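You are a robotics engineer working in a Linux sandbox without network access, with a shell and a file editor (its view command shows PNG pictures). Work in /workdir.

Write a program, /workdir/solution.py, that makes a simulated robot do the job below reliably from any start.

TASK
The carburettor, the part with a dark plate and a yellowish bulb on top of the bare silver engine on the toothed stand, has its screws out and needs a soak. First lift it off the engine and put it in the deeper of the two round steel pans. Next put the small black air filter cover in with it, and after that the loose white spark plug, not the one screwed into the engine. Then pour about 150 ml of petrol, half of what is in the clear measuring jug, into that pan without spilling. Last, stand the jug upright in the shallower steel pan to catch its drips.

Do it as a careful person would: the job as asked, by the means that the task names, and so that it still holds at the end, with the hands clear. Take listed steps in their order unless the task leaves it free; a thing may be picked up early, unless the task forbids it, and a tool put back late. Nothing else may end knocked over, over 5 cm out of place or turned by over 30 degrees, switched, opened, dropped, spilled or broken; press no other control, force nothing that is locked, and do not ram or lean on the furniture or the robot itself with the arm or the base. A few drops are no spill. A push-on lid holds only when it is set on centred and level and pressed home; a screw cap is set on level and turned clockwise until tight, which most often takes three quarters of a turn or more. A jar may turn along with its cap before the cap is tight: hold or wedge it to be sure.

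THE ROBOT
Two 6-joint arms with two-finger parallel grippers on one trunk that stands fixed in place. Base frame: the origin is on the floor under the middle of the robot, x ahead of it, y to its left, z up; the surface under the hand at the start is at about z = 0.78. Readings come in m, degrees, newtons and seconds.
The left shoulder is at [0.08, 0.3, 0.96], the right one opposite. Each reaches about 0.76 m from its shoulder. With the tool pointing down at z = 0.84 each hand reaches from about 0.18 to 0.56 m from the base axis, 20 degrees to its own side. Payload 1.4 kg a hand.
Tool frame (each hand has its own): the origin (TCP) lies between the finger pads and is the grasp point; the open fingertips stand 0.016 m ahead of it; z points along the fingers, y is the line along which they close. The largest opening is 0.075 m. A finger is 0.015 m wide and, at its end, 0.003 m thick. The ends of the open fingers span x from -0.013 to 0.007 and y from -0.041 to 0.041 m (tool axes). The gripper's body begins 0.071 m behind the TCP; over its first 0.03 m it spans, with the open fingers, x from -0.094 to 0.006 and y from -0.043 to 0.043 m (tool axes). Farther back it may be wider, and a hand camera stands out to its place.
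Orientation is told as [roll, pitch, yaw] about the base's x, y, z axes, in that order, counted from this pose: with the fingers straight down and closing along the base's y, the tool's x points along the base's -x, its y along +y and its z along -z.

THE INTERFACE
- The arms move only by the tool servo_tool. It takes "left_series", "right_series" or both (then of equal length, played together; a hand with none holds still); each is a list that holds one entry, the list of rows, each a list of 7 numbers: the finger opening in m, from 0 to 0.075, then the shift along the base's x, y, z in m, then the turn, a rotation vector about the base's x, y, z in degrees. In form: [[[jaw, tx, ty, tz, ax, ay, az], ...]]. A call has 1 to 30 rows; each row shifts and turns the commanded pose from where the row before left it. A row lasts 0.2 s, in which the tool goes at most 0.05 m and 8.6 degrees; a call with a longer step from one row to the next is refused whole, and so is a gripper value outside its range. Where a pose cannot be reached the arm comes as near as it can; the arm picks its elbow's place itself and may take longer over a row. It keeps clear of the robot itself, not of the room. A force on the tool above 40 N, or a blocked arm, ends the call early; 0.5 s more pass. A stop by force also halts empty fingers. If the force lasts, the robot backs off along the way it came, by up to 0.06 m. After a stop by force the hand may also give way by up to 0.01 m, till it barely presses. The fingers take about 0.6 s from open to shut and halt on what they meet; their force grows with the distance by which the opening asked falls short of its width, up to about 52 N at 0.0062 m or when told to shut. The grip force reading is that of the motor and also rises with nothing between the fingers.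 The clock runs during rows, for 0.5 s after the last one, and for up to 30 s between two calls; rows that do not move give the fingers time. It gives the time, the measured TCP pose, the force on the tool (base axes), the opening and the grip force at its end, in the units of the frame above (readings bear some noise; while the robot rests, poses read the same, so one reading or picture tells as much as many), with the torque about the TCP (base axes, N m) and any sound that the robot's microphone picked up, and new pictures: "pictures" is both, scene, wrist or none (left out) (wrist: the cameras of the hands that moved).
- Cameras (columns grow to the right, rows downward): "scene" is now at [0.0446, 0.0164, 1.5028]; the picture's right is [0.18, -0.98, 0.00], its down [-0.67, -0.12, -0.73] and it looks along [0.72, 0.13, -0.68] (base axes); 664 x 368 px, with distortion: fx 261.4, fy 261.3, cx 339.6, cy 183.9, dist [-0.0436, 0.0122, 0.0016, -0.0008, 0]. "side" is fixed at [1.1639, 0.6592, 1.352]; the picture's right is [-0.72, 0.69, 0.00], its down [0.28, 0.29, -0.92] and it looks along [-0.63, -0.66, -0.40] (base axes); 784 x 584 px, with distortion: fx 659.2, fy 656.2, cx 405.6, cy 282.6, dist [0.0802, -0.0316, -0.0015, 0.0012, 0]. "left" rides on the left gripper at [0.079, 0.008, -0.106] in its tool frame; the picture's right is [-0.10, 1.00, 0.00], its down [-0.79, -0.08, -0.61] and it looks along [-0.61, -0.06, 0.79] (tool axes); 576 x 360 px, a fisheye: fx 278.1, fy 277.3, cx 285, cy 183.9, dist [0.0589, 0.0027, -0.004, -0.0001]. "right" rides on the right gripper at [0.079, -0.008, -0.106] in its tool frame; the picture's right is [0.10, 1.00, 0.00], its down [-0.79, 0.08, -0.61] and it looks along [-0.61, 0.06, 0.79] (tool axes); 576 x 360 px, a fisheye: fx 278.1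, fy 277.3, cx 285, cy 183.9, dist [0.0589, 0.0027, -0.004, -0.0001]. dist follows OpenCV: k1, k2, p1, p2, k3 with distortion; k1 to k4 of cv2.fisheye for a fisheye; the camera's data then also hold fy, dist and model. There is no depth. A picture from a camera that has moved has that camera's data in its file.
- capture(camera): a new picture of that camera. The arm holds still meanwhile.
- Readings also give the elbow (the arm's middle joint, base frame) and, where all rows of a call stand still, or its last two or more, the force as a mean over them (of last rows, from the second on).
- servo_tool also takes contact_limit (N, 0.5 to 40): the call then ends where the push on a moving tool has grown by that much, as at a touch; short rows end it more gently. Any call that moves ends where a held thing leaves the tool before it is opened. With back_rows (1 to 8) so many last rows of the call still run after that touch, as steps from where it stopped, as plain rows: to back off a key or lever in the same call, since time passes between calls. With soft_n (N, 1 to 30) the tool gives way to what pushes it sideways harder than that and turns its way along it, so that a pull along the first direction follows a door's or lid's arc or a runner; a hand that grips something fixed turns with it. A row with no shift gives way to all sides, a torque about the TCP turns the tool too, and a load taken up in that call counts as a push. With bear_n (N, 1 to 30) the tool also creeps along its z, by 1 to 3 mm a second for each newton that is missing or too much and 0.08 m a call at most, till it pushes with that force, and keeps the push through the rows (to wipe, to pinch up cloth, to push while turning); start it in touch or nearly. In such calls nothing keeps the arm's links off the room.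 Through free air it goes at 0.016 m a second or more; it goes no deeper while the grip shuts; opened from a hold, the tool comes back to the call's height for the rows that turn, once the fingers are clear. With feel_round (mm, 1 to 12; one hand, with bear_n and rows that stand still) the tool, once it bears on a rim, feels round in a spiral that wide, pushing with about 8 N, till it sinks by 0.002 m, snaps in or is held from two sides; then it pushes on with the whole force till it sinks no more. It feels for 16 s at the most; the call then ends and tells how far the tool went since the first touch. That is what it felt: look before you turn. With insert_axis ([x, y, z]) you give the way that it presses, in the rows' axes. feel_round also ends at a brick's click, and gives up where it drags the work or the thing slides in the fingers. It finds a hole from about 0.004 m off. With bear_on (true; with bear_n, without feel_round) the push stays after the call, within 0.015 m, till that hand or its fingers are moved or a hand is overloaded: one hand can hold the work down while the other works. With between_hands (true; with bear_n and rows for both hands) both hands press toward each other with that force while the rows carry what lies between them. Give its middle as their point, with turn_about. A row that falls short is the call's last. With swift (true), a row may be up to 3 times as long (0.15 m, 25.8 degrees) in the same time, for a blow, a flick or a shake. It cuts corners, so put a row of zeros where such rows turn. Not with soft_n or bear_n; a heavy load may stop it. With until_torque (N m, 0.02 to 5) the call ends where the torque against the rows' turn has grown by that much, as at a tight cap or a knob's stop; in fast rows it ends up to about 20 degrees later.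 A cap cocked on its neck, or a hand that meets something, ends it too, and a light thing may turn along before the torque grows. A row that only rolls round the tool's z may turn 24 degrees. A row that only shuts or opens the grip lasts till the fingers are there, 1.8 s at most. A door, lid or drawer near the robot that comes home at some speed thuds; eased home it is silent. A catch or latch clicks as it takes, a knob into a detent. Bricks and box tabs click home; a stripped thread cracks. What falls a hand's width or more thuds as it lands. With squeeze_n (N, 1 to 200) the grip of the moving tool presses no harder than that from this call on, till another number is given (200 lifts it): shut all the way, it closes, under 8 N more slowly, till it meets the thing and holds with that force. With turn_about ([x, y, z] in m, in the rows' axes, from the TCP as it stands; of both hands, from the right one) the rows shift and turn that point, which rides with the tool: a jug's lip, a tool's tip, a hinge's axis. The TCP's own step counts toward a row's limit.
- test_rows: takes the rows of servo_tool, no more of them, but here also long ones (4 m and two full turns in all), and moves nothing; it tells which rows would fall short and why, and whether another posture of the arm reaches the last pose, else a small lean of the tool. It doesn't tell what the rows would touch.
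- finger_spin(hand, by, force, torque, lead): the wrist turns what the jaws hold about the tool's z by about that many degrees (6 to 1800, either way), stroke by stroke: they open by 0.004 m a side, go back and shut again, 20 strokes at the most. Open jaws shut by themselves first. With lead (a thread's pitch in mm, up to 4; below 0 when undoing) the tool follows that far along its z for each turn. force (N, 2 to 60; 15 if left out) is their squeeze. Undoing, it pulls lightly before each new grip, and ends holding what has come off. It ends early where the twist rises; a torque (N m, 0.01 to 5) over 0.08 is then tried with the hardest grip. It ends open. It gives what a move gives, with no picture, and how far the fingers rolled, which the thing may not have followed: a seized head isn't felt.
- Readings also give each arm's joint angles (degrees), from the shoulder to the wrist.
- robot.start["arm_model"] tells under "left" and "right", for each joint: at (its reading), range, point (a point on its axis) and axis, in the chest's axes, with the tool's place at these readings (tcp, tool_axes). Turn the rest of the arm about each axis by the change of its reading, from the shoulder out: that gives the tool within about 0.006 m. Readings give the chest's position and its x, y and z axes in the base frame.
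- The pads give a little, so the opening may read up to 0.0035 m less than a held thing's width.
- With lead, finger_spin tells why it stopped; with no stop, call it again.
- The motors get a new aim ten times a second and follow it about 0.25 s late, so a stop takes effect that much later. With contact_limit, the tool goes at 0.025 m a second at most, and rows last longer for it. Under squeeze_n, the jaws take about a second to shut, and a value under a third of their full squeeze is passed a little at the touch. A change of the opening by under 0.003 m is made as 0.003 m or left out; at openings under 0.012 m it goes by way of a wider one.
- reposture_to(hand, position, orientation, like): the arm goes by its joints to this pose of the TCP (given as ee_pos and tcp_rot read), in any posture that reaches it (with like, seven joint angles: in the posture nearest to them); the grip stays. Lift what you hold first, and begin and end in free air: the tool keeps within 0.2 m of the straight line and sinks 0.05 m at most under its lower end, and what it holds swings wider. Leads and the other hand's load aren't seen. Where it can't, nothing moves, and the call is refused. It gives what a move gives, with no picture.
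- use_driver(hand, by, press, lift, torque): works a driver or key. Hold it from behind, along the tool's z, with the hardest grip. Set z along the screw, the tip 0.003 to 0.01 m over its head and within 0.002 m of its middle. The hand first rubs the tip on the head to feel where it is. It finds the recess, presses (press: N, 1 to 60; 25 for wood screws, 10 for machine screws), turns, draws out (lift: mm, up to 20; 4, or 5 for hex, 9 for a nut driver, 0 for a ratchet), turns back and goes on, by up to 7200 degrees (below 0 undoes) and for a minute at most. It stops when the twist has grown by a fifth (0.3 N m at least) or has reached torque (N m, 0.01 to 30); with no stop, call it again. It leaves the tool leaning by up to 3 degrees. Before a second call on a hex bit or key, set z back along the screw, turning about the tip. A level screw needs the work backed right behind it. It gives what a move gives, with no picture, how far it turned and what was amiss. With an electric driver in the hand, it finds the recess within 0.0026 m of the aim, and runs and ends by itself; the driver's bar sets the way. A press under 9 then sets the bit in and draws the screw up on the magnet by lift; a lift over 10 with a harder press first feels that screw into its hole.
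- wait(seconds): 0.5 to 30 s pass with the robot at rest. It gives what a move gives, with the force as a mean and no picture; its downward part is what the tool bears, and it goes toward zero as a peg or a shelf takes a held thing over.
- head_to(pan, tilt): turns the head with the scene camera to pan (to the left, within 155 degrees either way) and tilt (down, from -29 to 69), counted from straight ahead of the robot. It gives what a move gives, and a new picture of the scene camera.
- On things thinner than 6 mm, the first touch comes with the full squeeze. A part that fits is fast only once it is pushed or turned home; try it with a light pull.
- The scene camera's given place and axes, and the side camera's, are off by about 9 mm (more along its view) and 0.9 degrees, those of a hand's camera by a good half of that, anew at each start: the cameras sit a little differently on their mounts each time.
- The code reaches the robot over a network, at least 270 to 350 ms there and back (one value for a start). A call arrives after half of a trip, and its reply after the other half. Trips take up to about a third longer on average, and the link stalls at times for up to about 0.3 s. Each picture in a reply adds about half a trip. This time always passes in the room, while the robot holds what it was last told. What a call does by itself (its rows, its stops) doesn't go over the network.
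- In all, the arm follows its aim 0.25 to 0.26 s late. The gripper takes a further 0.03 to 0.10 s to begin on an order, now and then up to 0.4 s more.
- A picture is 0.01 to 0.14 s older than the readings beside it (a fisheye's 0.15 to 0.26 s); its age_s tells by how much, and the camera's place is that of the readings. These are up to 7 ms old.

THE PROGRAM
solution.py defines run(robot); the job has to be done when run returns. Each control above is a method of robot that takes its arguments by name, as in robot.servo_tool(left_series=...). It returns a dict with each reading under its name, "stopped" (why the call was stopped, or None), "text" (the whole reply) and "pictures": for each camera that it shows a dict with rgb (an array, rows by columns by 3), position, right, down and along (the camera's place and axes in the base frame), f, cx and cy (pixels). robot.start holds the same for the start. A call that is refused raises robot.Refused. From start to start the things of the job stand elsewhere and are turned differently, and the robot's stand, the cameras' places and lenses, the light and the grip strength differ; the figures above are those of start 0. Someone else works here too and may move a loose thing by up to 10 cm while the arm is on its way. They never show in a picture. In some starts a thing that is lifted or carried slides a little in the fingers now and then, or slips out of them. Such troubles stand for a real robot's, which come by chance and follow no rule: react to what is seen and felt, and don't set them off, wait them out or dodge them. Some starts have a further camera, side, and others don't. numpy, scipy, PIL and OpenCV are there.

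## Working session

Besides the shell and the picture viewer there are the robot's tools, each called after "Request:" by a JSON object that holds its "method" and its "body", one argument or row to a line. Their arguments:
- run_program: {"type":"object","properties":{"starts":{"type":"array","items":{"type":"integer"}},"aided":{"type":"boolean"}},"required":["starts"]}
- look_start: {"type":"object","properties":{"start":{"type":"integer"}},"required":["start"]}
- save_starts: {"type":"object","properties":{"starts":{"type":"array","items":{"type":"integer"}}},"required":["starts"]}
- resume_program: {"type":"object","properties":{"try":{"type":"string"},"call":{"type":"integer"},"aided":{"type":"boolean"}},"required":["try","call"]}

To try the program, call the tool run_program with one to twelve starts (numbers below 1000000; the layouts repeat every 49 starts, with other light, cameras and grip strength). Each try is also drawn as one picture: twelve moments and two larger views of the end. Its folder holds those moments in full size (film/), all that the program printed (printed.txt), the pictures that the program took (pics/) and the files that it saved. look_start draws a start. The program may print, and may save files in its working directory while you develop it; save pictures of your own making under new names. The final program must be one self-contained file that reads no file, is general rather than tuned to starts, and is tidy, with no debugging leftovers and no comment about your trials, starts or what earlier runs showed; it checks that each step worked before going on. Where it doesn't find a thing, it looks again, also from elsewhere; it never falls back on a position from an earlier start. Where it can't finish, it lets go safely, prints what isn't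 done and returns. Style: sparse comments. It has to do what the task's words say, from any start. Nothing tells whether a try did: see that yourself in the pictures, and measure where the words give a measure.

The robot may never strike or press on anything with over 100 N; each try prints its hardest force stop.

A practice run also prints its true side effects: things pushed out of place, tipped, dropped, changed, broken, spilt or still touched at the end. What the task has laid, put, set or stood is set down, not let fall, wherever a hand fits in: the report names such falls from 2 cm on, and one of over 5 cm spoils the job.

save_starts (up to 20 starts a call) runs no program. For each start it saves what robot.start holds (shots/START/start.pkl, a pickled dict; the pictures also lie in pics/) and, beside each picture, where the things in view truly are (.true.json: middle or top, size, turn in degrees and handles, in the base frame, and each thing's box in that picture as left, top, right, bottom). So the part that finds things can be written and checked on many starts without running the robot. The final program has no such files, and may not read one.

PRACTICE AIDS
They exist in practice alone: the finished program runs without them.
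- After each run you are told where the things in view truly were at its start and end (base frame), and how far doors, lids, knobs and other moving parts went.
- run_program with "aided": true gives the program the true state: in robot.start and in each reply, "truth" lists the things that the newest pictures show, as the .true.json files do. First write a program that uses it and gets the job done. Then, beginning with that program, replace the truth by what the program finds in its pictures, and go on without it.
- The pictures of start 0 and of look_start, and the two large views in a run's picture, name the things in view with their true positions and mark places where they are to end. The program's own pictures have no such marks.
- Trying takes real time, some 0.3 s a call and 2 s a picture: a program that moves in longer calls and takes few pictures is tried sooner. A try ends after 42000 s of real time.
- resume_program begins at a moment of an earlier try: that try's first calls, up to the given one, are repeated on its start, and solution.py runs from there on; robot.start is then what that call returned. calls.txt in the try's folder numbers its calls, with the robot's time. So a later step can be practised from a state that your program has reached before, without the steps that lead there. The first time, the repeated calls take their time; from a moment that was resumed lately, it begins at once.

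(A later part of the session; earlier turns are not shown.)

View /workdir/v/m1.png

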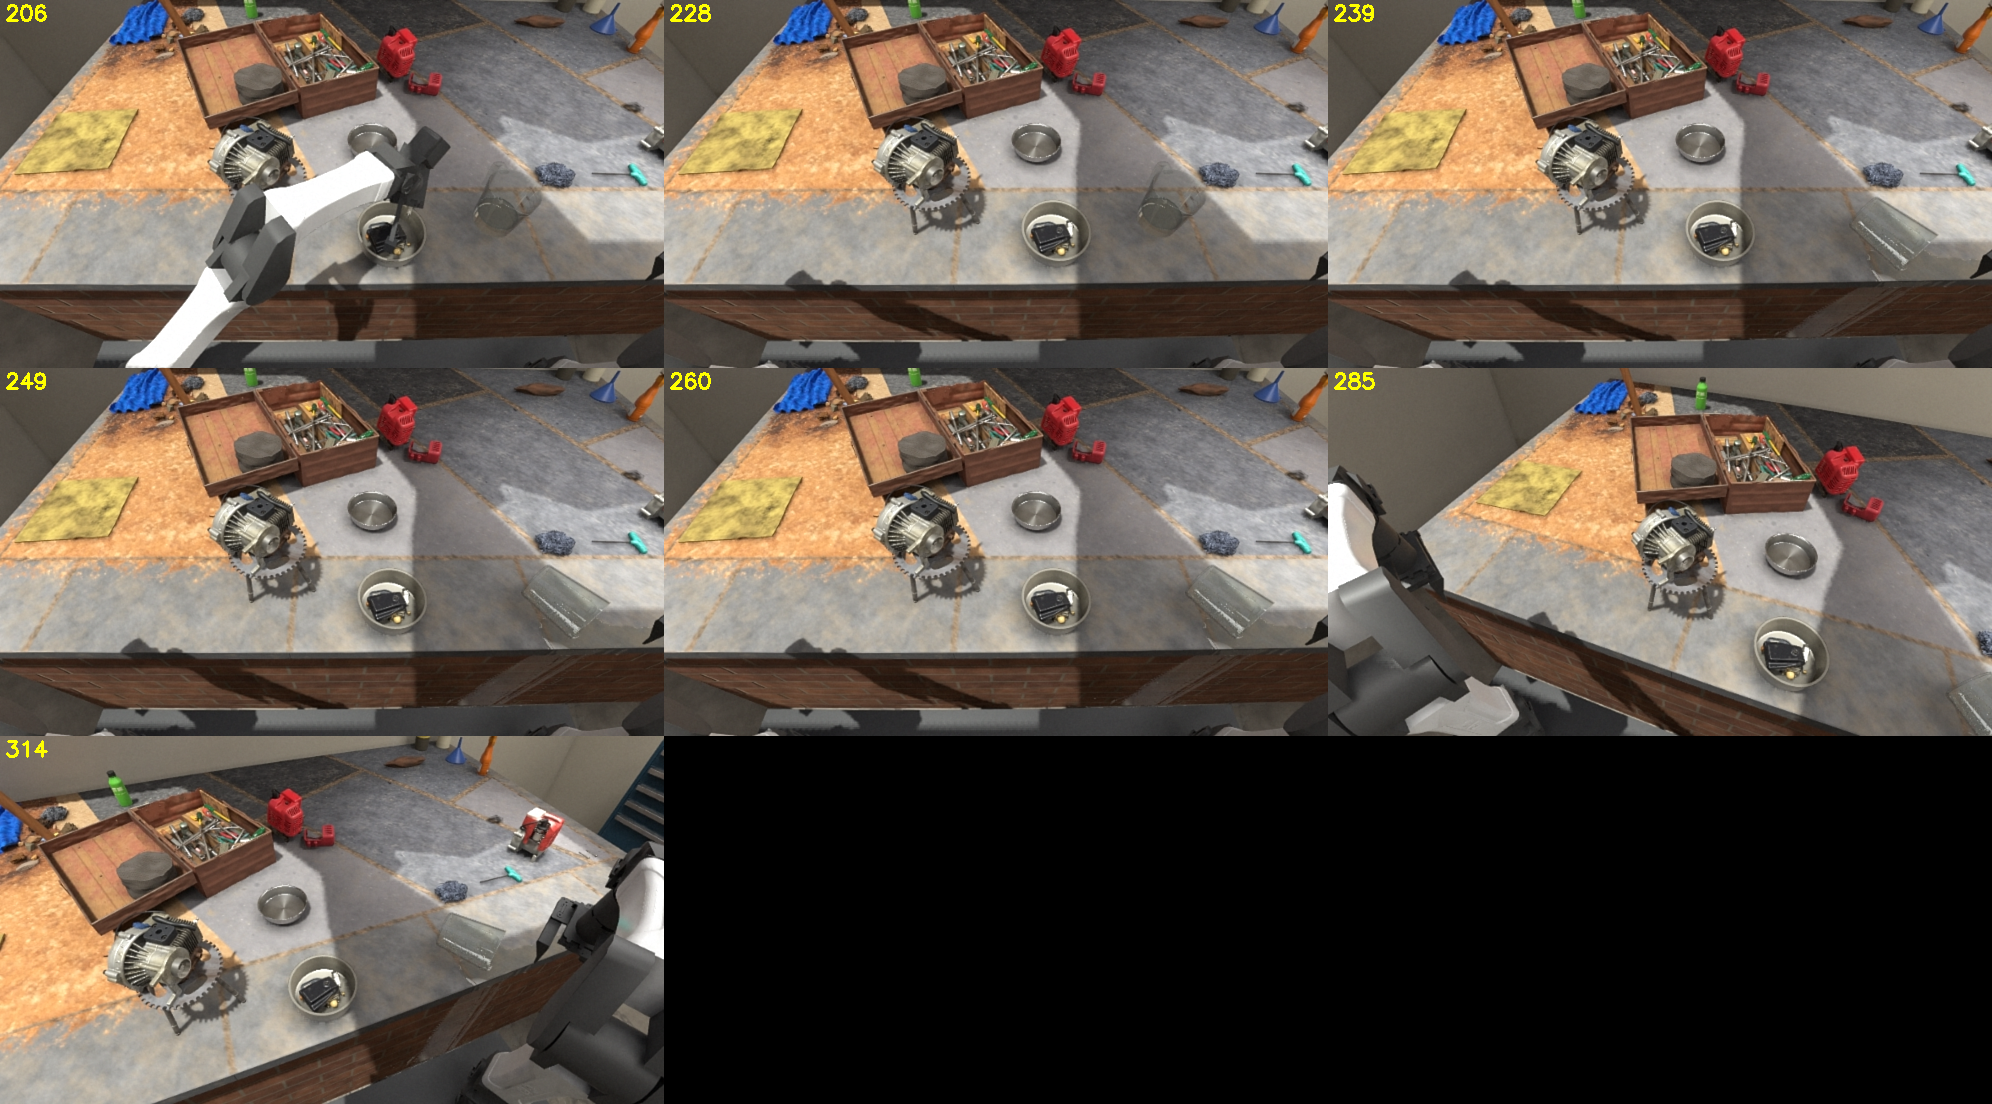

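View /workdir/v/m.png

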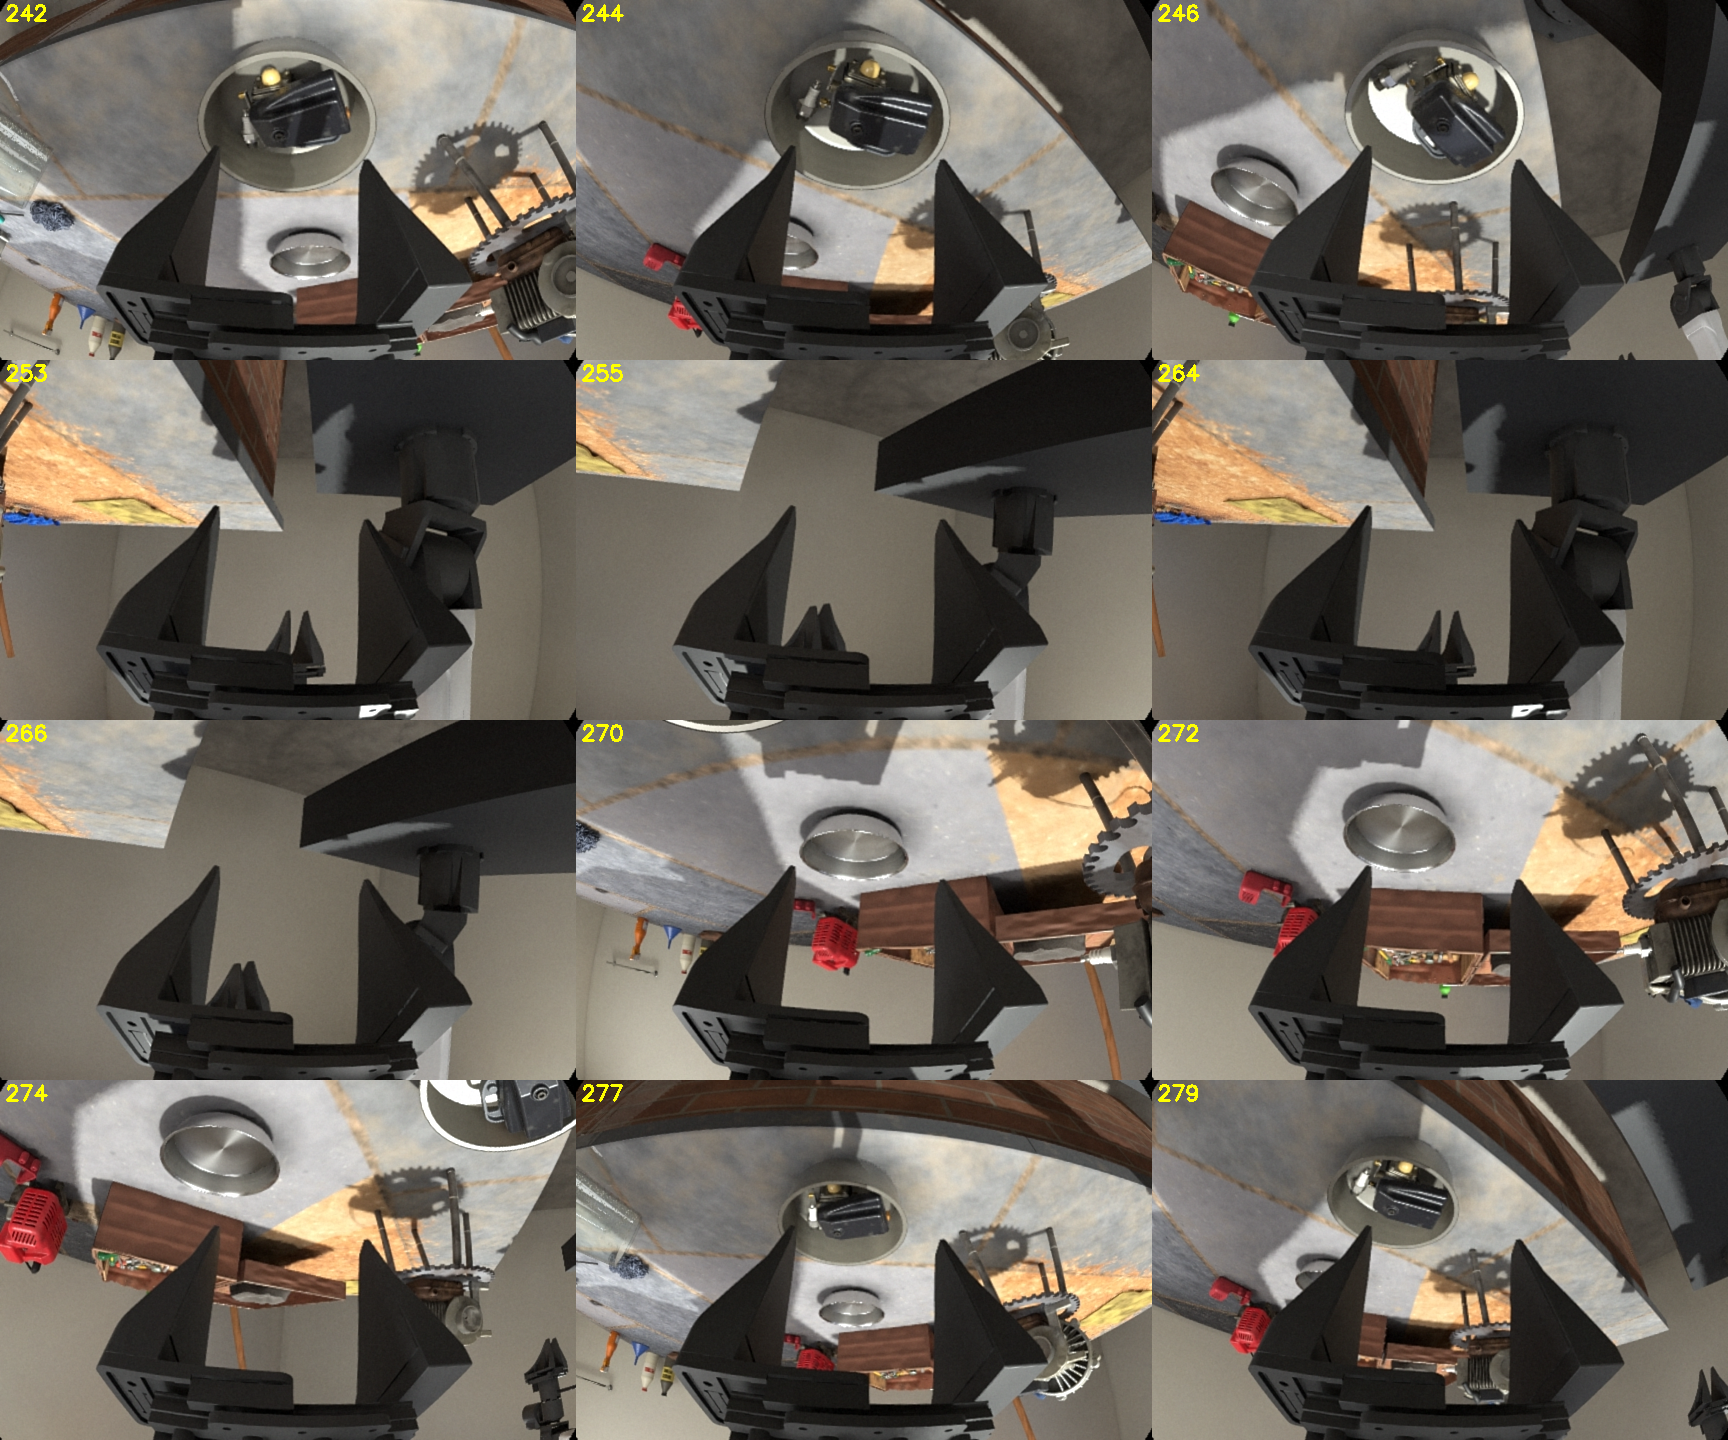

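```bash
cd /workdir; cat src/g_scene.py; cat tools/pure.py
```

```text
from f_things import *
PARTS = ("carb", "cover", "plug")
TILES = np.stack(np.meshgrid(np.arange(0.3, 0.9, 0.16), np.arange(-0.56, 0.6, 0.16), BENCH), -1).reshape(-1, 3)
AHEAD = (0, 52)
LIKELY = 0.7


def at_hand(points):
    return (points[..., 0] < 0.92) & (np.abs(points[..., 1]) < 0.68) & (points[..., 2] > BENCH - 0.001)


def best_of(found):
    return max(found, key=lambda f: f[0], default=(0.0, None))


def lying(kind, ground, rests, every=1):
    return [pose(rot_z(yaw), ground) @ rest for rest in rests for yaw in kind.yaws[::every]]


def scan(shape, view, poses, step):
    """The best match on each tile of the bench."""
    return [found for tile in TILES
            for found in search(shape, [view], [shifted(T, tile) for T in poses], square(0.08, step), step)]


def tinted_poses(tints, possible):
    """Sets of poses that put a thing's two tinted spots where the pictures show such spots."""
    around = Rotation.random(4000, random_state=0).apply(UP)
    found = []
    for (a, first), (b, second) in itertools.permutations(tints, 2):
        for score, place in first.places(possible):
            others = place + around * np.linalg.norm(b - a)
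            votes = second.votes(others).sum(0) * possible(others)
            ways = [(score + votes[k], pose(facing(around[k]), place)) for k in np.argsort(-votes)[:60]]
            found += [(total, [A @ pose(rot_z(spin)) @ inv(pose(facing(b - a), a)) for spin in range(0, 360, 12)])
                      for total, A in distinct(ways, 4, angle=12)]
    return [poses for _, poses in sorted(found, key=lambda f: -f[0])[:6]]


def in_hand(shape, shots, H, roll=3):
    """A held thing's pose in the tool's axes. It is taken to have slid only where that fits clearly better."""
    views, pads = [shot.from_tool() for shot in shots], np.zeros(3)
    slides = search(shape, views, [pose(rot(Y * a)) @ H for a in np.radians(np.arange(-21, 22, 7))],
                    square(0.016, 0.002)[:, [0, 2, 1]], 0.003, keep=3)
    tries = ([(0, H, 0.0006, (0.6, 0.6, roll / 5)), (0.02, H, (0.003, 0.002, 0.003), (3, 3, roll))]
             + [(0.05, T, (0.003, 0.002, 0.003), (3, 5, roll)) for _, T in slides])
    return best_of((score - doubt - 6 * np.linalg.norm(apply(U - H, shape.hull), axis=1).mean(), U)
                   for doubt, *near in tries for score, U in [fit(shape, views, *near, pads)])[1]


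def petrol_in(shots, H, expected):
    """How well the surface shows in pictures of the held jug at several tilts, and the volume (ml) under it."""
    patches = [Patch(shot.from_tool(), apply(H, JUG.middle), JUG.radius + 0.015) for shot in shots]

    def one_rater(patch, up, volume, near, slack, jug_weight):
        """Rows hold the jug's turn and shift, the error of the vertical and the change of the volume."""
        def state(x):
            poses = moved(H, np.zeros(3), x)
            return poses, np.einsum("ni,nij->nj", up + np.cross(x[:, 6:9], up), poses[:, :3, :3])

        def rate(x):
            poses, ups = state(x)
            shear = np.tile(np.eye(4), (len(x), 1, 1))
            shear[:, 2, :2] = was[:2] / was[2] - ups[:, :2] / ups[:, 2:]
            shear[:, 2, 3] = (x[:, 9] - near[9]) * SCALE_Z[4] / SCALE_ML[4]
            return jug_weight * jug(poses) + surface(poses @ shear)

        (P,), (was,) = state(near[None])
        jug, surface = (patch.scorer(shape, P, slack)[0] for shape in (JUG, petrol_surface(was, volume + near[9])))
        return rate

    def rater(volume, near, slack, jug_weight=1.5):
        rates = [one_rater(p, shot.tool[2, :3], volume, near, slack, jug_weight) for p, shot in zip(patches, shots)]
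        return lambda x: np.mean([rate(x) for rate in rates], 0)

    def reading(volume):
        spread = np.r_[np.radians([2] * 3), [0.002] * 3, np.radians([1.3] * 3), 25]
        best = climb(functools.partial(rater, volume), spread, rounds=8)[1]
        return rater(volume, best, 0.001, 0)(best[None])[0], volume + best[9]

    # The jug's own bottom looks like a very low level.
    found = max(map(reading, range(90, 400, 30)), key=lambda f: f[0] - 0.0005 * abs(f[1] - expected) - (f[1] < 65))
    return reading(reading(found[1])[1])


class Scene(World):
    """Finds the things in pictures and keeps track of where they are."""

    def __init__(self, rig):
        super().__init__()
        self.rig = rig
        self.before, self.lost = {}, set()

    def where(self, name):
        return self.things[name][0]

    def middle(self, name):
        return apply(self.where(name), KINDS[name].shape.middle)

    def in_tin(self, name):
        offset = self.middle(name) - self.where("tin")[:3, 3]
        return np.hypot(*offset[:2]) < 0.072 and offset[2] < 0.085

    def note(self, name, T):
        if name == "tin" and name in self.things:
            for part in [part for part in PARTS if part in self.things and self.in_tin(part)]:
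                self.note(part, shifted(self.where(part), T[:3, 3] - self.where(name)[:3, 3]))
        if name == "carb" and name not in self.before:
            stand = pose(rot_z(bearing(T[:3, 0])), np.r_[T[:2, 3], BENCH + SEAT]) @ inv(ON_ENGINE)
            self.things["engine"] = (stand, ENGINE.solids)
        self.things[name] = (T, KINDS[name].shape.solids)
        self.lost.discard(name)

    def hiding(self, *names):
        return lambda points: self.distance(points, (*names, "bench", "trunk", "jug")) + 0.002

    def hidden(self, name, view):
        shape = KINDS[name].shape
        return all(patch.scorer(shape, self.where(name), 0.001, self.hiding(name))[1] < 0.25
                   for patch in patches_of([view], self.middle(name), shape.radius + 0.02))

    def look(self, pan=None, tilt=None):
        """A picture from the head, with the arms masked."""
        rig = self.rig
        reply = rig.call("capture", camera="scene") if pan is None else rig.call("head_to", pan=pan, tilt=tilt)
        view = rig.cal.place(View(reply["pictures"]["scene"]))
        for arm in rig.arms:
            centres, radii = arm_balls(arm, arm.q[None])
            view.hide(centres[0, radii > 0], radii[radii > 0])
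        return view

    def find_edge(self, view):
        xs = np.arange(0.19, 0.45, 0.004)
        grid = np.stack(np.meshgrid(xs, np.linspace(-0.5, 0.5, 60), BENCH), -1)[:, :, 0]
        grey = np.log(sample(view.rgb, view.project(grid)).mean(2) + 12)
        self.edge = xs[1 + np.median(grey[:, 2:] - grey[:, :-2], 0).argmax()]

    def on_engine(self, view):
        """Likely poses of the carburettor: a yellow bulb within reach, with the plate and the stand that go with it."""
        bulbs = [f for f in scan(BULB, view, [pose(p=UP * (SEAT + BULB_AT[2]))], 0.003)
                 if min(np.hypot(*(f[1][:2, 3] - arm.foot[:2])) for arm in self.rig.arms) < 0.62]
        for bulb, B in distinct(bulbs, 4):
            turned = [B @ pose(rot_z(yaw)) @ pose(p=-BULB_AT) for yaw in range(0, 360, 8)]
            for plate, T in search(CARB, [view], turned, square(0.004, 0.002), 0.003, keep=3):
                stands = [T @ pose(rot_z(yaw)) @ inv(ON_ENGINE) for yaw in (-6, 0, 6)]
                yield bulb / 2 + plate + best_of(search(ENGINE, [view], stands, square(0.008, 0.002), 0.004))[0], T

    def changes(self, name, view):
        """The head's picture, masked to what looks different since a thing was picked up."""
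        before = self.before[name]
        px = before.project(view.eye + view.rays(np.dstack(np.meshgrid(np.arange(view.w), np.arange(view.h)))))
        now, then = (blurred(np.log(rgb + np.float32(14)), 0.8) for rgb in (view.rgb, sample(before.rgb, px)))
        now -= np.median(now - then, (0, 1))
        near = np.ones((3, 3), np.uint8)
        change = np.maximum(now - cv2.dilate(then, near), cv2.erode(then, near) - now).max(2)
        change *= before.inside(px) * view.clear() * sample(before.clear(), px)
        fresh = copy.copy(view)
        fresh.mask = cv2.dilate(cv2.medianBlur(np.uint8(change > 0.1), 3), near, iterations=3)
        return fresh

    def grounds_in(self, name, view):
        """Places at which a thing would lie in the part of a picture that counts."""
        points = square(0.68, 0.034) + (0, 0, BENCH + (0.32 if name == "carb" else 0.08))
        points = points[points[:, 0] > self.edge - 0.02]
        for _ in range(20):
            points[:, 2] -= np.maximum(self.distance(points, (name, "trunk", "jug")), 0)
        points = thinned(np.vstack([points, points * (1, 1, 0) + UP * BENCH]), 0.01)
        px = view.project(points + UP * 0.01)
        share = view.inside(px) * sample(blurred(np.float32(view.clear()), 5), px)
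        return [T[:3, 3] for _, T in distinct([(s, pose(p=p)) for s, p in zip(share, points) if s > 0.1], 24, 0.04)]

    def guesses(self, name, view):
        """Poses at which the head's picture may show a thing, the likeliest first."""
        kind = KINDS[name]
        if name in self.before:
            fresh = self.changes(name, view)
            found = [f for ground in self.grounds_in(name, fresh) for f in
                     search(kind.shape, [fresh], lying(kind, ground, kind.rests, 2), square(0.032, 0.004), 0.004)]
            found.append((0.12, self.where(name)))
        elif name == "carb":
            found = self.on_engine(view)
        else:
            poses = lying(kind, np.zeros(3), kind.rests[:1], max(1, len(kind.yaws) // 15))
            found = [(score + 0.2 * in_sight(self.hiding(*KINDS), apply(T, [kind.shape.middle]), view.eye, 0.5)[0], T)
                     for score, T in scan(kind.shape, view, poses, 0.004)]
        found = [(score - self.doubt(name, T), T) for score, T in found if at_hand(apply(T, kind.shape.middle))]
        return [T for _, T in distinct(found, 3, 0.07, 360)]

    def doubt(self, name, T):
        """What speaks against a place: it is far from where the thing was, or another thing is there."""
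        far = {other: np.linalg.norm(self.middle(other) - apply(T, KINDS[name].shape.middle))
               for other in KINDS if other in self.things}
        strayed = min(0.1, 0.5 * far.pop(name, 0))
        among_parts = bool(self.before) and name not in self.before and far.get("tin", 1) < 0.085
        return strayed + 0.1 * any(d < 0.02 for d in far.values()) + 0.3 * among_parts

    @staticmethod
    def ground(name, T):
        shape = KINDS[name].shape
        centre = apply(T, shape.middle) if name in PARTS else T[:3, 3]
        return np.r_[centre[:2], max(apply(T, shape.hull)[:, 2].min(), BENCH)]

    def propped(self, name, views, ground):
        """The best matches among the poses, any way up, in which a thing lies on what is near it."""
        shape, spots = KINDS[name].shape, square(0.044, 0.004)
        tops = self.relief(ground, 0.11, (name, "trunk"))
        poses = [pose(R, ground + UP * 0.04 - R @ shape.middle)
                 for R in Rotation.random(900, random_state=0).as_matrix()]
        rises = [resting_heights(tops, apply(T, shape.skin(0.007)) - ground * (1, 1, 0), spots) for T in poses]
        return search(shape, views, poses, spots + np.minimum(rises, 0.06)[..., None] * UP, 0.005, keep=8)

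    def identify(self, name, shots, head, guess):
        """The score and pose of the best match near a guess. What has been handled may lie any way up, or lean."""
        kind, ground, handled = KINDS[name], self.ground(name, guess), name in self.before
        views, raised = shots if len(shots) > 1 else shots + [head], ground[2] > BENCH + 0.003
        refit = functools.partial(fit, kind.shape, views, blocked=self.hiding(name), floor=BENCH - 0.001)
        height = functools.partial(self.distance, skip=(name, "trunk"))
        shifts = np.vstack([square(0.03, 0.003) + UP * z for z in ((-0.016, -0.008, 0, 0.008, 0.016)
                                                                    if raised and handled else (0,))])
        tries = search(kind.shape, views, lying(kind, ground, kind.rests if handled else kind.rests[:1]),
                       shifts, 0.004, keep=6 if handled else 3)
        found = [refit(T, (0.005, 0.005, 0.004 if raised else 0.0005), (0.5, 0.5, 8)) for _, T in tries]
        tints = [(at, Tint(shots + [head], *spot)) for at, *spot in CARB_TINTS if name == "carb"]
        if handled:
            tries += distinct([f for poses in tinted_poses(tints, lambda p: at_hand(p) & (height(p) < 0.09))
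                               for f in search(kind.shape, views, poses, np.zeros((1, 3)), 0.004, 2)], 4, 0.01, 20)
            if np.linalg.norm(ground - self.middle("tin")) < 0.125:
                tries += self.propped(name, views, ground)
            found += [(score - 0.02, U) for score, U in (refit(T, 0.006, 12) for _, T in tries)]

        def credit(T):
            colour = sum(0.1 * tint.votes(apply(T, [at])).sum() - 0.09 for at, tint in tints)
            return min(colour, 0.1) - 8 * max(0, height(apply(T, kind.shape.skin(0.007))).min() - 0.006)

        return best_of((score + credit(T), T) for score, T in found)

    def track(self, name, shot, head):
        """Updates a thing's pose from a hand's and the head's picture. Tells whether it has been moved."""
        kind, T, hiding = KINDS[name], self.where(name), self.hiding(name)
        views, spread = [shot, head], ((0.004, 0.004, 0.001), (0.3, 0.3, 3))
        if all(self.hidden(name, view) for view in views):
            return False
        here = fit(kind.shape, views, T, *spread, blocked=hiding)[0]
        tries = [f for tile in square(0.076, 0.076)
                 for f in search(kind.shape, views, [shifted(T, tile)], square(0.04, 0.004), 0.004)]
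        there, other = best_of(fit(kind.shape, views, U, *spread, blocked=hiding) for _, U in distinct(tries, 2))
        if there > max(1.35 * here, LIKELY * kind.sure) and gap(T, other)[0] > 0.012:
            self.note(name, other)
            return True
        if here < 0.4 * kind.sure:
            self.lost.add(name)
            raise Trouble(f"the {kind.label} is not where it was")
        score, T = fit(kind.shape, [shot], T, *spread, blocked=hiding)
        if score > LIKELY * kind.sure and name != "plug" and not self.rig.right.holds("jug"):
            self.note(name, T)
        return False
"""rebuild shots + calibration of a run without logs: P=Pure('021_start104'); P.view(n, opening)"""
import sys,glob,os,json,pickle,re
sys.path[:0]=['/workdir/src','/workdir/tools']
from h_job import *
import h_job,g_scene
cv2.setNumThreads(1)
np.set_printoptions(precision=4,suppress=True,linewidth=170)
class Pure:
    def __init__(s,run):
        s.d=f'/workdir/runs/{run}'; k=re.search(r'start(\d+)',run).group(1)
        class R: start=pickle.load(open(f'/workdir/shots_x/{k}/start.pkl','rb'))
        s.rig=Rig(R); s.cal=s.rig.cal
        s.mount={a.side:inv(a.read)@View(R.start['pictures'][a.side]).told for a in s.rig.arms}
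        s.files={int(os.path.basename(f)[:3]):f for f in sorted(glob.glob(s.d+'/pics/*.png')) if '000_' not in f}
        s.cam={n:os.path.basename(f)[4:-4] for n,f in s.files.items()}
        heads=[n for n in s.cam if s.cam[n]=='scene']; c=s.cal; c.overview=s.view(heads[0])
        if os.path.exists(s.d+'/cal.pkl'): c.head,c.arm=pickle.load(open(s.d+'/cal.pkl','rb'))
        else:
            for n in s.cam:
                if heads[0]<n<heads[1]: c.shots[s.cam[n]].append(s.view(n))
            c.solve()
            for side in SIDES:
                ns=[n for n in s.cam if n>heads[1] and s.cam[n]==side][:6]
                c.learn([s.view(n) for n in ns])
            pickle.dump((c.head,c.arm),open(s.d+'/cal.pkl','wb'))
    def view(s,n,opening=0.075):
        p=json.load(open(s.files[n][:-3]+'json')); p['rgb']=cv2.imread(s.files[n])[...,::-1].copy(); h=s.cam[n]
        v=View(p)
        if h!='scene':
            read=v.told@inv(s.mount[h]); v=Shot(p,h,s.cal.chains[h].solve(read),read,opening)
        v.i=n
        return s.cal.place(v)
    def seq(s): return ' '.join(f'{n}{c[0].upper()}' for n,c in s.cam.items())
def draw(v,shape,T,im=None,col=(0,255,0)):
    im=v.rgb[...,::-1].copy() if im is None else im
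    for x,y in v.project(apply(T,shape.marks(apply(inv(T),v.eye),0.002)[:,:3])):
        if abs(x)<2000 and abs(y)<2000: cv2.circle(im,(int(x),int(y)),0,col,-1)
    return im
def sheet(ims,n=3,f='m'):
    ims=list(ims)
    while len(ims)%n: ims.append(ims[0]*0)
    cv2.imwrite(f'/workdir/v/{f}.png',np.vstack([np.hstack(ims[i:i+n]) for i in range(0,len(ims),n)]))
```

Request:
{"method": "save_starts", "body": {
  "starts": [403,395,400,392]
}}

```text
shots/403: start.pkl, pics/000_scene.true.json, pics/000_right.true.json, pics/000_left.true.json, pics/000_side.true.json
shots/395: start.pkl, pics/000_scene.true.json, pics/000_right.true.json, pics/000_left.true.json, pics/000_side.true.json
shots/400: start.pkl, pics/000_scene.true.json, pics/000_right.true.json, pics/000_left.true.json, pics/000_side.true.json
shots/392: start.pkl, pics/000_scene.true.json, pics/000_right.true.json, pics/000_left.true.json, pics/000_side.true.json
```

```bash
cd /workdir; for k in 403 395 400 392; do rm -rf shots_x/$k; mv shots/$k shots_x/; done; cat src/f_things.py src/d_plan.py; cat shots_x/403/pics/000_side.true.json | head -c 1500
```

```text
from e_fit import *
PLAIN, DARK = {EDGE: 1}, {EDGE: 0.7, LIGHT: -0.7}
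PLATE = np.array([(-0.0387, -0.033), (-0.036, -0.039), (-0.030, -0.0415), (0.014, -0.0415), (0.020, -0.039),
                  (0.0225, -0.033), (0.0225, 0.0315), (0.020, 0.0385), (0.014, 0.0415), (0.002, 0.0415),
                  (-0.008, 0.0375), (-0.033, 0.0143), (-0.0387, 0.0043)])
FLANGE = np.array([(0.0165, -0.0424), (0.0205, -0.0374), (0.028, 0), (0.0312, 0.0407), (-0.0312, 0.0407),
                   (-0.028, 0), (-0.0205, -0.0374), (-0.0165, -0.0424)])


def oblong(x0, y0, x1, y1, z):
    return loop([(x0, y0), (x1, y0), (x1, y1), (x0, y1)], z)


CARB = Shape([(("prism", PLATE, (0.0286, 0.037)), {EDGE: 1, LIGHT: -0.3}),
              (("box", (-0.0135, -0.0066, 0), (0.032, 0.032, 0.029)), {LIGHT: -0.4}),
              (("rod", (0.0315, 0.015, 0.0165), (0.0365, 0.015, 0.0165), 0.0084), {WARM: 2.5}),
              (("rod", (-0.012, -0.048, 0.024), (-0.012, -0.048, 0.0277), 0.0061), {WARM: 2.5}),
              (("box", (0.005, 0.03, 0.006), (0.036, 0.048, 0.024)), {})],
             [(loop(PLATE, 0.037), {EDGE: 0.5}), (ring(0.0052, 0.0364, (0.0053, 0.0153)), {LIGHT: -1.5}),
              (oblong(-0.0155, -0.0365, -0.004, -0.0295, 0.0364), {LIGHT: 1}),
              (oblong(0.003, -0.0325, 0.0135, -0.0265, 0.0364), {LIGHT: 1})])
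BULB = Shape([(("rod", (0, 0, 0), (0, 0, 0.001), 0.0084), {WARM: 1, LIGHT: 0.5})])
BULB_AT, KNOB_AT, SEAT = np.array([0.035, 0.015, 0.0165]), np.array([-0.012, -0.048, 0.026]), 0.251
CARB_TINTS = [(BULB_AT, 0.0084, (0.115, 0.37)), (KNOB_AT, 0.0065, (0.345, 0.57))]
ON_ENGINE = pose(p=(-0.010, -0.003, SEAT))
ENGINE = Shape([(("rod", heading(a) * 0.07 + UP * 0.12, heading(a) * 0.102 + UP * 0.005, 0.0055), DARK)
                for a in (11, 101, 191, 281)]
               + [(("drum", 0.094, (0.127, 0.133)), {}),
                  (("box", (-0.071, -0.091, 0.14), (0.048, 0.069, 0.243)), {}),
                  (("box", (-0.055, -0.063, 0.14), (0.04, -0.025, 0.266)), {}),
                  (("rod", (0.006, 0.057, 0.19), (0.006, 0.097, 0.19), 0.012), {}),
                  (("rod", (-0.031, 0.067, 0.238), (-0.108, 0.028, 0.228), 0.008), {}),
                  (("rod", (-0.108, 0.028, 0.228), (-0.154, -0.028, 0.164), 0.008), {})],
               [(ring(0.0885, 0.1335), {EDGE: 1, LIGHT: 1})])
COVER = Shape([(("prism", FLANGE, (0, 0.0136)), DARK),
               (("box", (-0.017, -0.027, 0.0106), (0.017, 0.0372, 0.0266)), DARK)],
              [(ring(0.005, 0.0285, (0, -0.0185)), {EDGE: 1.2, LIGHT: -1.2})])
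PLUG = Shape([(("drum", 0.0018, (-0.024, -0.013)), {EDGE: 0.5}),
              (("drum", 0.0054, (-0.015, 0.004)), {EDGE: 0.7, LIGHT: 0.8}),
              (("drum", 0.0096, (0.0025, 0.014)), {EDGE: 0.6}),
              (("drum", 0.0068, (0.012, 0.0222)), {EDGE: 0.5, LIGHT: -0.7})])
TIN = Shape([(("wall", (0.0735, 0.003), (0.080, 0.054), 0.003), {}), (("drum", 0.072, (0, 0.004)), {})],
            [(ring(0.0828, 0.0572), PLAIN), (ring(0.0772, 0.0565), {EDGE: 0.5, LIGHT: -0.5}),
             (ring(0.0703, 0.0045), {EDGE: 0.3, LIGHT: 0.7})])
DISH = Shape([(("wall", (0.0655, 0.012), (0.0715, 0.039), 0.002), {EDGE: 0.5}), (("drum", 0.06, (0, 0.013)), {})],
             [(ring(0.0724, 0.0408), {EDGE: 1, LIGHT: -0.3}), (ring(0.0635, 0.0135), {EDGE: 0.4})])
SCALE_ML = np.arange(9) * 125.0
SCALE_Z = np.array([0.0018, 0.0195, 0.0362, 0.0522, 0.0674, 0.082, 0.096, 0.1093, 0.1222])
SPOUT = np.array([-0.0695, 0, 0.145])
AROUND = np.arange(0, 361, 6)


def jug_wall(degrees, z):
    a, z = np.broadcast_arrays(np.radians(degrees), z)
    r = 0.0481 + 0.079 * z
    return np.stack([r * np.cos(a), r * np.sin(a), z], -1)


def jug_shape():
    rim = jug_wall(AROUND, 0.145) * (0.99, 0.99, 1) - np.outer(np.exp(-((AROUND - 180) / 17) ** 2), (0.01, 0, 0))
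    lines = [(rim, PLAIN), (ring(0.0492, 0.005), {EDGE: 0.8})]
    for k, z in enumerate(SCALE_Z[1:]):
        lines.append((jug_wall((-112, -107, -96 if k % 2 else -103), z), {RED: 1.3}))
        lines += [(jug_wall((-93, -85, -67 if k == 7 else -76), z + dz), {RED: 1.3}) for dz in (-0.002, 0.002) if k % 2]
    hook = [(0.0932, 0, 0.0355), (0.0964, 0, 0.12), (0.088, 0, 0.1315), (0.06, 0, 0.135)]
    return Shape([(("wall", (0.0475, 0.001), (0.0588, 0.1445), 0.001), {EDGE: 0.8})]
                 + [(("rod", a, b, np.array([0.005, 0.0095, 0.005])), {EDGE: 1.2}) for a, b in zip(hook, hook[1:])],
                 lines, clear=True)


JUG = jug_shape()


def petrol_surface(up, volume):
    """Where the surface meets the jug's wall at this volume (ml), with up given in the jug's axes."""
    r, a, ml = np.meshgrid(np.sqrt((np.arange(12) + 0.5) / 12), AROUND[1:], np.arange(2.5, 1240, 5))
    drops = jug_wall(a, np.interp(ml, np.r_[SCALE_ML, 1240], np.r_[SCALE_Z, 0.144]))
    drops[..., :2] *= r[..., None]
    low, high = (jug_wall(AROUND, z) * (0.972, 0.972, 1) for z in (SCALE_Z[0], 0.144))
    share = (np.quantile(drops @ up, max(volume, 20) / 1240) - low @ up) / ((high - low) @ up)
    return Shape([(JUG.solids[0], {})], [((low + (high - low) * share[:, None])[share > 0], PLAIN)], clear=True)


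def resting_poses(shape, centre):
    """The ways in which a shape with this centre of mass can lie, the most upright first."""
    planes = ConvexHull(shape.hull).equations
    heights = -planes @ np.r_[centre, 1]
    feet = centre + planes[:, :3] * heights[:, None]
    stable = (feet @ planes[:, :3].T + planes[:, 3]).max(1) < 0.003
    rests = []
    for k in np.argsort(heights):
        up = -planes[k, :3]
        if stable[k] and all(up @ T[2, :3] < 0.94 for T in rests):
            R = np.eye(3) if up[2] > 0.999 else facing(up).T
            rests.append(pose(R, np.r_[-(R @ shape.middle)[:2], -planes[k, 3]]))
    return sorted(rests, key=lambda T: -T[2, 2])


Kind = namedtuple("Kind", "label shape sure yaws rests pinches opening", defaults=([np.eye(4)], (), JAW))
Pinch = namedtuple("Pinch", "cost point axis width")
X, Y, Z = np.eye(3)
KINDS = {
    "carb": Kind("carburettor", CARB, 0.27, range(0, 360, 12), resting_poses(CARB, (0.003, 0.005, 0.022)),
                 [Pinch(0, (-0.008, -0.0255, 0.0365), X, 0.059), Pinch(6, (-0.005, 0.013, 0.016), Y, 0.05),
                  Pinch(6, (0.006, 0.012, 0.0185), Z, 0.035), Pinch(12, (-0.01, -0.024, 0.033), Z, 0.008)]),
    "cover": Kind("air filter cover", COVER, 0.36, range(0, 360, 12), resting_poses(COVER, (0, 0.003, 0.011)),
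                  [Pinch(0, (0, 0.005, 0.008), X, 0.06), Pinch(3, (0, -0.012, 0.008), X, 0.057),
                   Pinch(15, (0, 0.005, 0.0295), X, 0.034), Pinch(6, (0, 0.003, 0.0133), Z, 0.026)]),
    "plug": Kind("spark plug", PLUG, 0.29, range(0, 360, 15), [pose(rot(Y * np.pi / 2), UP * 0.0096)],
                 [Pinch(0, (0, 0, 0.007), heading(a), 0.019) for a in (90, 60, 120)], 0.04),
    "tin": Kind("deep pan", TIN, 0.28, [0]),
    "dish": Kind("shallow pan", DISH, 0.24, [0]),
    "jug": Kind("measuring jug", JUG, 0.22, range(0, 360, 6))}
from c_arm import *
CELL = 0.002


def hand_balls(opening):
    """The gripper and its camera as balls (x, y, z, radius) in tool axes."""
    balls = []
    for s in (-1, 1):
        balls += [(x, s * (opening / 2 + r), z, r) for x, z, r in (
            (0.005, 0.014, 0.002), (-0.001, 0.014, 0.002), (0.004, 0.003, 0.003), (-0.009, 0.002, 0.003),
            (0.002, -0.009, 0.005), (-0.018, -0.012, 0.005), (0.0, -0.023, 0.008), (-0.030, -0.028, 0.007),
            (-0.003, -0.041, 0.012), (-0.025, -0.046, 0.011), (-0.050, -0.048, 0.009), (-0.005, -0.060, 0.015),
            (-0.035, -0.062, 0.014), (-0.062, -0.063, 0.013), (-0.085, -0.064, 0.012))]
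    balls += [(x, y, -0.084, 0.018) for x in (-0.010, -0.044, -0.078) for y in (-0.028, 0.0, 0.028)]
    balls += [(-0.044, 0, z, 0.035) for z in (-0.115, -0.145, -0.175)]
    balls += [(x, 0, -0.114, 0.011) for x in (0.0, 0.02, 0.04, 0.06)] + [(0.085, 0, -0.114, 0.022)]
    return np.array(balls)


def arm_balls(arm, q, opening=None):
    """Centres and radii of the balls of the hand, a held thing and the arm, for an array of joint readings."""
    T, points, links = arm.cal.true_frames(arm.side, q)
    balls = hand_balls(arm.jaw if opening is None else opening)
    if arm.load:
        balls = np.vstack([balls, np.c_[arm.held, np.zeros(len(arm.load.points))]])
    centres = balls[:, :3] @ np.swapaxes(T[:, :3, :3], 1, 2) + T[:, None, :3, 3]
    outward = links[3] @ (arm.chain.axes[4] * np.sign(arm.chain.axes[4] @ arm.chain.out))
    elbow, bend, wrist = points[2:5]
    rest = [wrist + 0.06 * outward, bend + 0.02 * outward] + [bend + s * (elbow - bend) for s in np.linspace(0, 1, 6)]
    radii = np.r_[balls[:, 3], 0.043, 0.043, 0.047, 0.04, 0.04, 0.04, 0.045, 0.055]
    return np.concatenate([centres, np.stack(rest, 1)], 1), radii


def box_distance(p, low, high):
    d = np.maximum(np.asarray(low) - p, p - np.asarray(high))
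    return np.linalg.norm(np.maximum(d, 0), axis=-1) + np.minimum(d.max(-1), 0)


def solid_distance(solid, p):
    """Signed distance from points to a box or a rod, or to a prism, a drum or a flared wall along z."""
    kind, a, b = solid[:3]
    if kind == "box":
        return box_distance(p, a, b)
    if kind == "prism":
        run = np.roll(a, -1, 0) - a
        out = np.c_[run[:, 1], -run[:, 0]] / np.linalg.norm(run, axis=1)[:, None]
        side = (p[..., :2] @ out.T - (a * out).sum(1)).max(-1)
        return box_distance(np.stack([side, p[..., 2]], -1), (-1, b[0]), (0, b[1]))
    if kind != "rod":
        p = np.stack([np.hypot(p[..., 0], p[..., 1]), p[..., 2]], -1)
    if kind == "drum":
        return box_distance(p, (-a, b[0]), (a, b[1]))
    p, run = p - a, np.subtract(b, a)
    p = p - np.clip(p @ run / (run @ run), 0, 1)[..., None] * run + 1e-9
    far = np.linalg.norm(p, axis=-1)
    return far - (far / np.linalg.norm(p / solid[3], axis=-1) if np.ndim(solid[3]) else solid[3])


def resting_heights(relief, points, spots):
    """How high a thing with these points lies at each spot; spots count from the middle of the relief."""
    cells = np.round((points[:, :2] + spots[:, None, :2]) / CELL).astype(int) + len(relief) // 2
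    return (relief[tuple(np.moveaxis(cells.clip(0, len(relief) - 1), -1, 0))] - points[:, 2]).max(1)


class World:
    """What the arms must keep clear of: each entry is a pose and solids in that pose's axes."""

    def __init__(self):
        self.edge = 0.15
        self.things = {
            "bench": (np.eye(4), [("box", (0.15, -2, 0), (3, 2, BENCH))]),
            "trunk": (np.eye(4), [("box", (-0.2, -0.42, 0.7), (0.152, 0.42, 0.91)), ("drum", 0.04, (0.8, 1.6))]
                      + [("rod", np.array([0.08, y, 0.9]), (0.08, y, 0.98), 0.033) for y in (-0.3, 0.3)])}

    def distance(self, points, skip=()):
        best = np.full(points.shape[:-1], 1.0)
        for name, (T, solids) in self.things.items():
            if name not in skip:
                local = apply(inv(T), points)
                for solid in solids:
                    best = np.minimum(best, solid_distance(solid, local))
        return best

    def relief(self, centre, half, skip=()):
        """Heights of the things' tops on a square grid."""
        u = np.arange(-half, half + CELL / 2, CELL)
        points = np.dstack(np.meshgrid(u, u, indexing="ij") + (np.full((len(u),) * 2, 0.12),)) + centre
        for _ in range(40):
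            points[..., 2] -= np.maximum(self.distance(points, skip), 0)
        return points[..., 2]

    def lowered(self, T, points, spare=0.0, skip=()):
        """The pose to which a thing with these points sinks before it meets something."""
        for _ in range(12):
            T = shifted(T, UP * (spare - self.distance(apply(T, points), skip).min()))
        return T

    def clearance(self, arm, q, opening=None, skip=()):
        """Least gap for each row of joint readings; -1 where they are out of range."""
        q = np.atleast_2d(q)
        ok = arm.chain.room(q) > 0
        gaps = np.full(len(q), -1.0)
        if ok.any():
            centres, radii = arm_balls(arm, q[ok], opening)
            gaps[ok] = (self.distance(centres, skip) - radii).min(1)
        return gaps

    def stopovers(self, arm, ends, count, rng):
        """Random postures on the way between two others."""
        swings = [bearing(T[:3, 3] - arm.foot) for T in arm.chain.forward(ends)]
        share = rng.uniform(-0.15, 1.15, count)
        swing = swings[0] + share * (swings[1] - swings[0]) + rng.normal(0, 6, count)
        far, high = rng.uniform(0.16, 0.55, count), BENCH + 0.06 + 0.38 * rng.random(count) ** 1.7
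        q = arm.chain.solve(np.array([pose(tool_axes(s, lean), arm.foot * (1, 1, 0) + heading(s) * r + UP * z)
                                      for s, r, z, lean in zip(swing, far, high, rng.uniform(-10, 55, count))]))
        share = np.clip(share + rng.normal(0, 0.4, count), 0, 1)[:, None]
        q[:, 4:] = (ends[0] + share * (ends[1] - ends[0]))[:, 4:]
        near = ends[rng.integers(2, size=count // 8)] + rng.normal(0, 0.13, (count // 8, 6))
        return np.vstack([q, near])

    def route(self, arm, goal, margin=0.03):
        """Joint readings that lead the arm round the things to the goal, or None. A load is kept low."""
        ends = np.array([arm.chain.within(arm.q), goal])
        weights = np.array([0.4, 0.4, 0.35, 0.22, 0.18, 0.08])
        end_gaps = np.minimum(self.clearance(arm, ends), margin) - 0.002

        def leg(a, b):
            n = max(1, math.ceil(np.linalg.norm((b - a) * weights) / 0.015))
            return a + (b - a) * np.arange(1, n + 1)[:, None] / n

        def free(qs):
            near = np.linalg.norm((qs[:, None] - ends) * weights, axis=-1)
            return self.clearance(arm, qs) >= np.minimum((end_gaps + 0.15 * near).min(1), margin)

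        if arm.chain.room(ends[1]) <= 0:
            return None
        if free(leg(*ends)).all():
            return leg(*ends)
        rng = np.random.default_rng(0)
        for count in (1500, 3000):
            nodes = self.stopovers(arm, ends, count, rng)
            nodes = np.vstack([ends, nodes[free(nodes) & (arm.chain.room(nodes) > 4)]])
            span = np.linalg.norm((nodes[:, None] - nodes) * weights, axis=-1)
            x, _, z = arm.chain.forward(nodes)[:, :3, 3].T
            brink = np.maximum(self.edge + 0.03 + 0.6 * (z - BENCH) - x, 0)
            toll = 1 + bool(arm.load) * (150 * (z - BENCH) ** 2 + 100 * brink)
            close = span <= np.sort(span, 1)[:, min(20, len(nodes) - 1), None]
            cost = (close | close.T) * (span + 0.01) * (toll + toll[:, None])
            known = set()
            for _ in range(300):
                before = csgraph.dijkstra(cost, indices=0, return_predecessors=True)[1]
                if before[1] < 0:
                    break
                stops = [1]
                while stops[0]:
                    stops.insert(0, before[stops[0]])
                for a, b in set(zip(stops, stops[1:])) - known:
                    if free(leg(nodes[a], nodes[b])).all():
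                        known.add((a, b))
                    else:
                        cost[a, b] = cost[b, a] = 0
                if known.issuperset(zip(stops, stops[1:])):
                    path = []
                    while len(stops) > 1:
                        k = max(k for k in range(1, len(stops)) if (k <= 2 or not arm.load)
                                and free(leg(*nodes[stops][[0, k]])).all())
                        path += list(leg(*nodes[stops][[0, k]])) + [nodes[stops[k]]]
                        stops = stops[k:]
                    return np.array(path[:-1])
        return None

    def choose(self, arm, options, opening=None, touch=(), room=4, least=0.002):
        """Of (cost, poses, result), the cheapest that the arm can do. It may come right up to what it may touch."""
        best = (np.inf, None)
        if options:
            q = arm.cal.joints_for(arm.side, [poses for _, poses, _ in options])
            rooms = arm.chain.room(q).min(1)
            costs = np.array([cost for cost, _, _ in options]) + 0.5 * np.maximum(0, 20 - rooms)
            others = set(self.things) - set(touch)
            for k in np.argsort(costs):
                if costs[k] > best[0]:
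                    break
                if rooms[k] > room and self.clearance(arm, q[k], opening, others).min() > -0.001:
                    free = self.clearance(arm, q[k], opening, touch).min()
                    cost = costs[k] + 400 * max(0, least + 0.018 - free)
                    if free > least and cost < best[0]:
                        best = (cost, options[k][2])
        return best[1]


def aimed(point, far, azimuth, lean, roll=0.0):
    """The tool's pose from which its camera sees the point just past the fingertips."""
    R = tool_axes(azimuth, lean, roll)
    return pose(R, point - R @ (np.array([0.08, 0, -0.106]) + far * np.array([-0.39, 0, 0.92])))


def back(T, far):
    return T @ pose(p=(0, 0, -far))
{"time_s": 0.0, "things": [{"name": "carburettor", "centre": [0.512, 0.174, 1.049], "size": [0.069, 0.089, 0.037], "yaw": -125.0, "tilt": 0, "foot_top_z": [1.031, 1.068], "box": [500, 241, 574, 280]}, {"name": "steel wash tin", "centre": [0.411, -0.13, 0.809], "size": [0.166, 0.162, 0.059], "yaw": 134.0, "tilt": 0, "foot_top_z": [0.78, 0.839], "box": [292, 346, 392, 413]}, {"name": "air filter cover", "centre": [0.518, 0.405, 0.793], "size": [0.064, 0.082, 0.027], "yaw": 162.0, "tilt": 0, "foot_top_z": [0.78, 0.807], "box": [663, 432, 735, 462]}, {"name": "new spark plug", "centre": [0.35, 0.284, 0.789], "size": [0.019, 0.022, 0.047], "yaw": -90.0, "tilt": 90, "foot_top_z": [0.78, 0.799], "box": [583, 388, 609, 402]}, {"name": "measuring jug", "centre": [0.478, -0.408, 0.852], "size": [0.173, 0.12, 0.145], "yaw": 1.0, "tilt": 0, "foot_top_z": [0.78, 0.925], "handles": [[0.558, -0.406, 0.86]], "box": [125, 301, 206, 409]}, {"name": "screw dish", "centre": [0.728, -0.109, 0.801], "size": [0.15, 0.146, 0.042], "yaw": -175.0, "tilt": 0, "foot_top_z": [0.78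, 0.822], "box": [222, 445, 351, 530]}, {"name": "starter cup", "centre": [0.491, 0.187, 0.982], "handles": [[0.456, 0.136, 0.982]], "moves": "turns", "axis": [-0.57, -0.82, 0.0], "pivot": [0.527, 0.238, 0.982], "now": 0.0, "shut_open": [0.0, 360.0], "box": [570, 296, 588, 334]}, {"name": "sprocket engine stand", "centre": [0.507, 0.165, 0.85], "size": [0.222, 0.193, 0.14], "yaw": -90.0, "tilt": 0, "foot_top_z": [0.78, 0.92], "b
```

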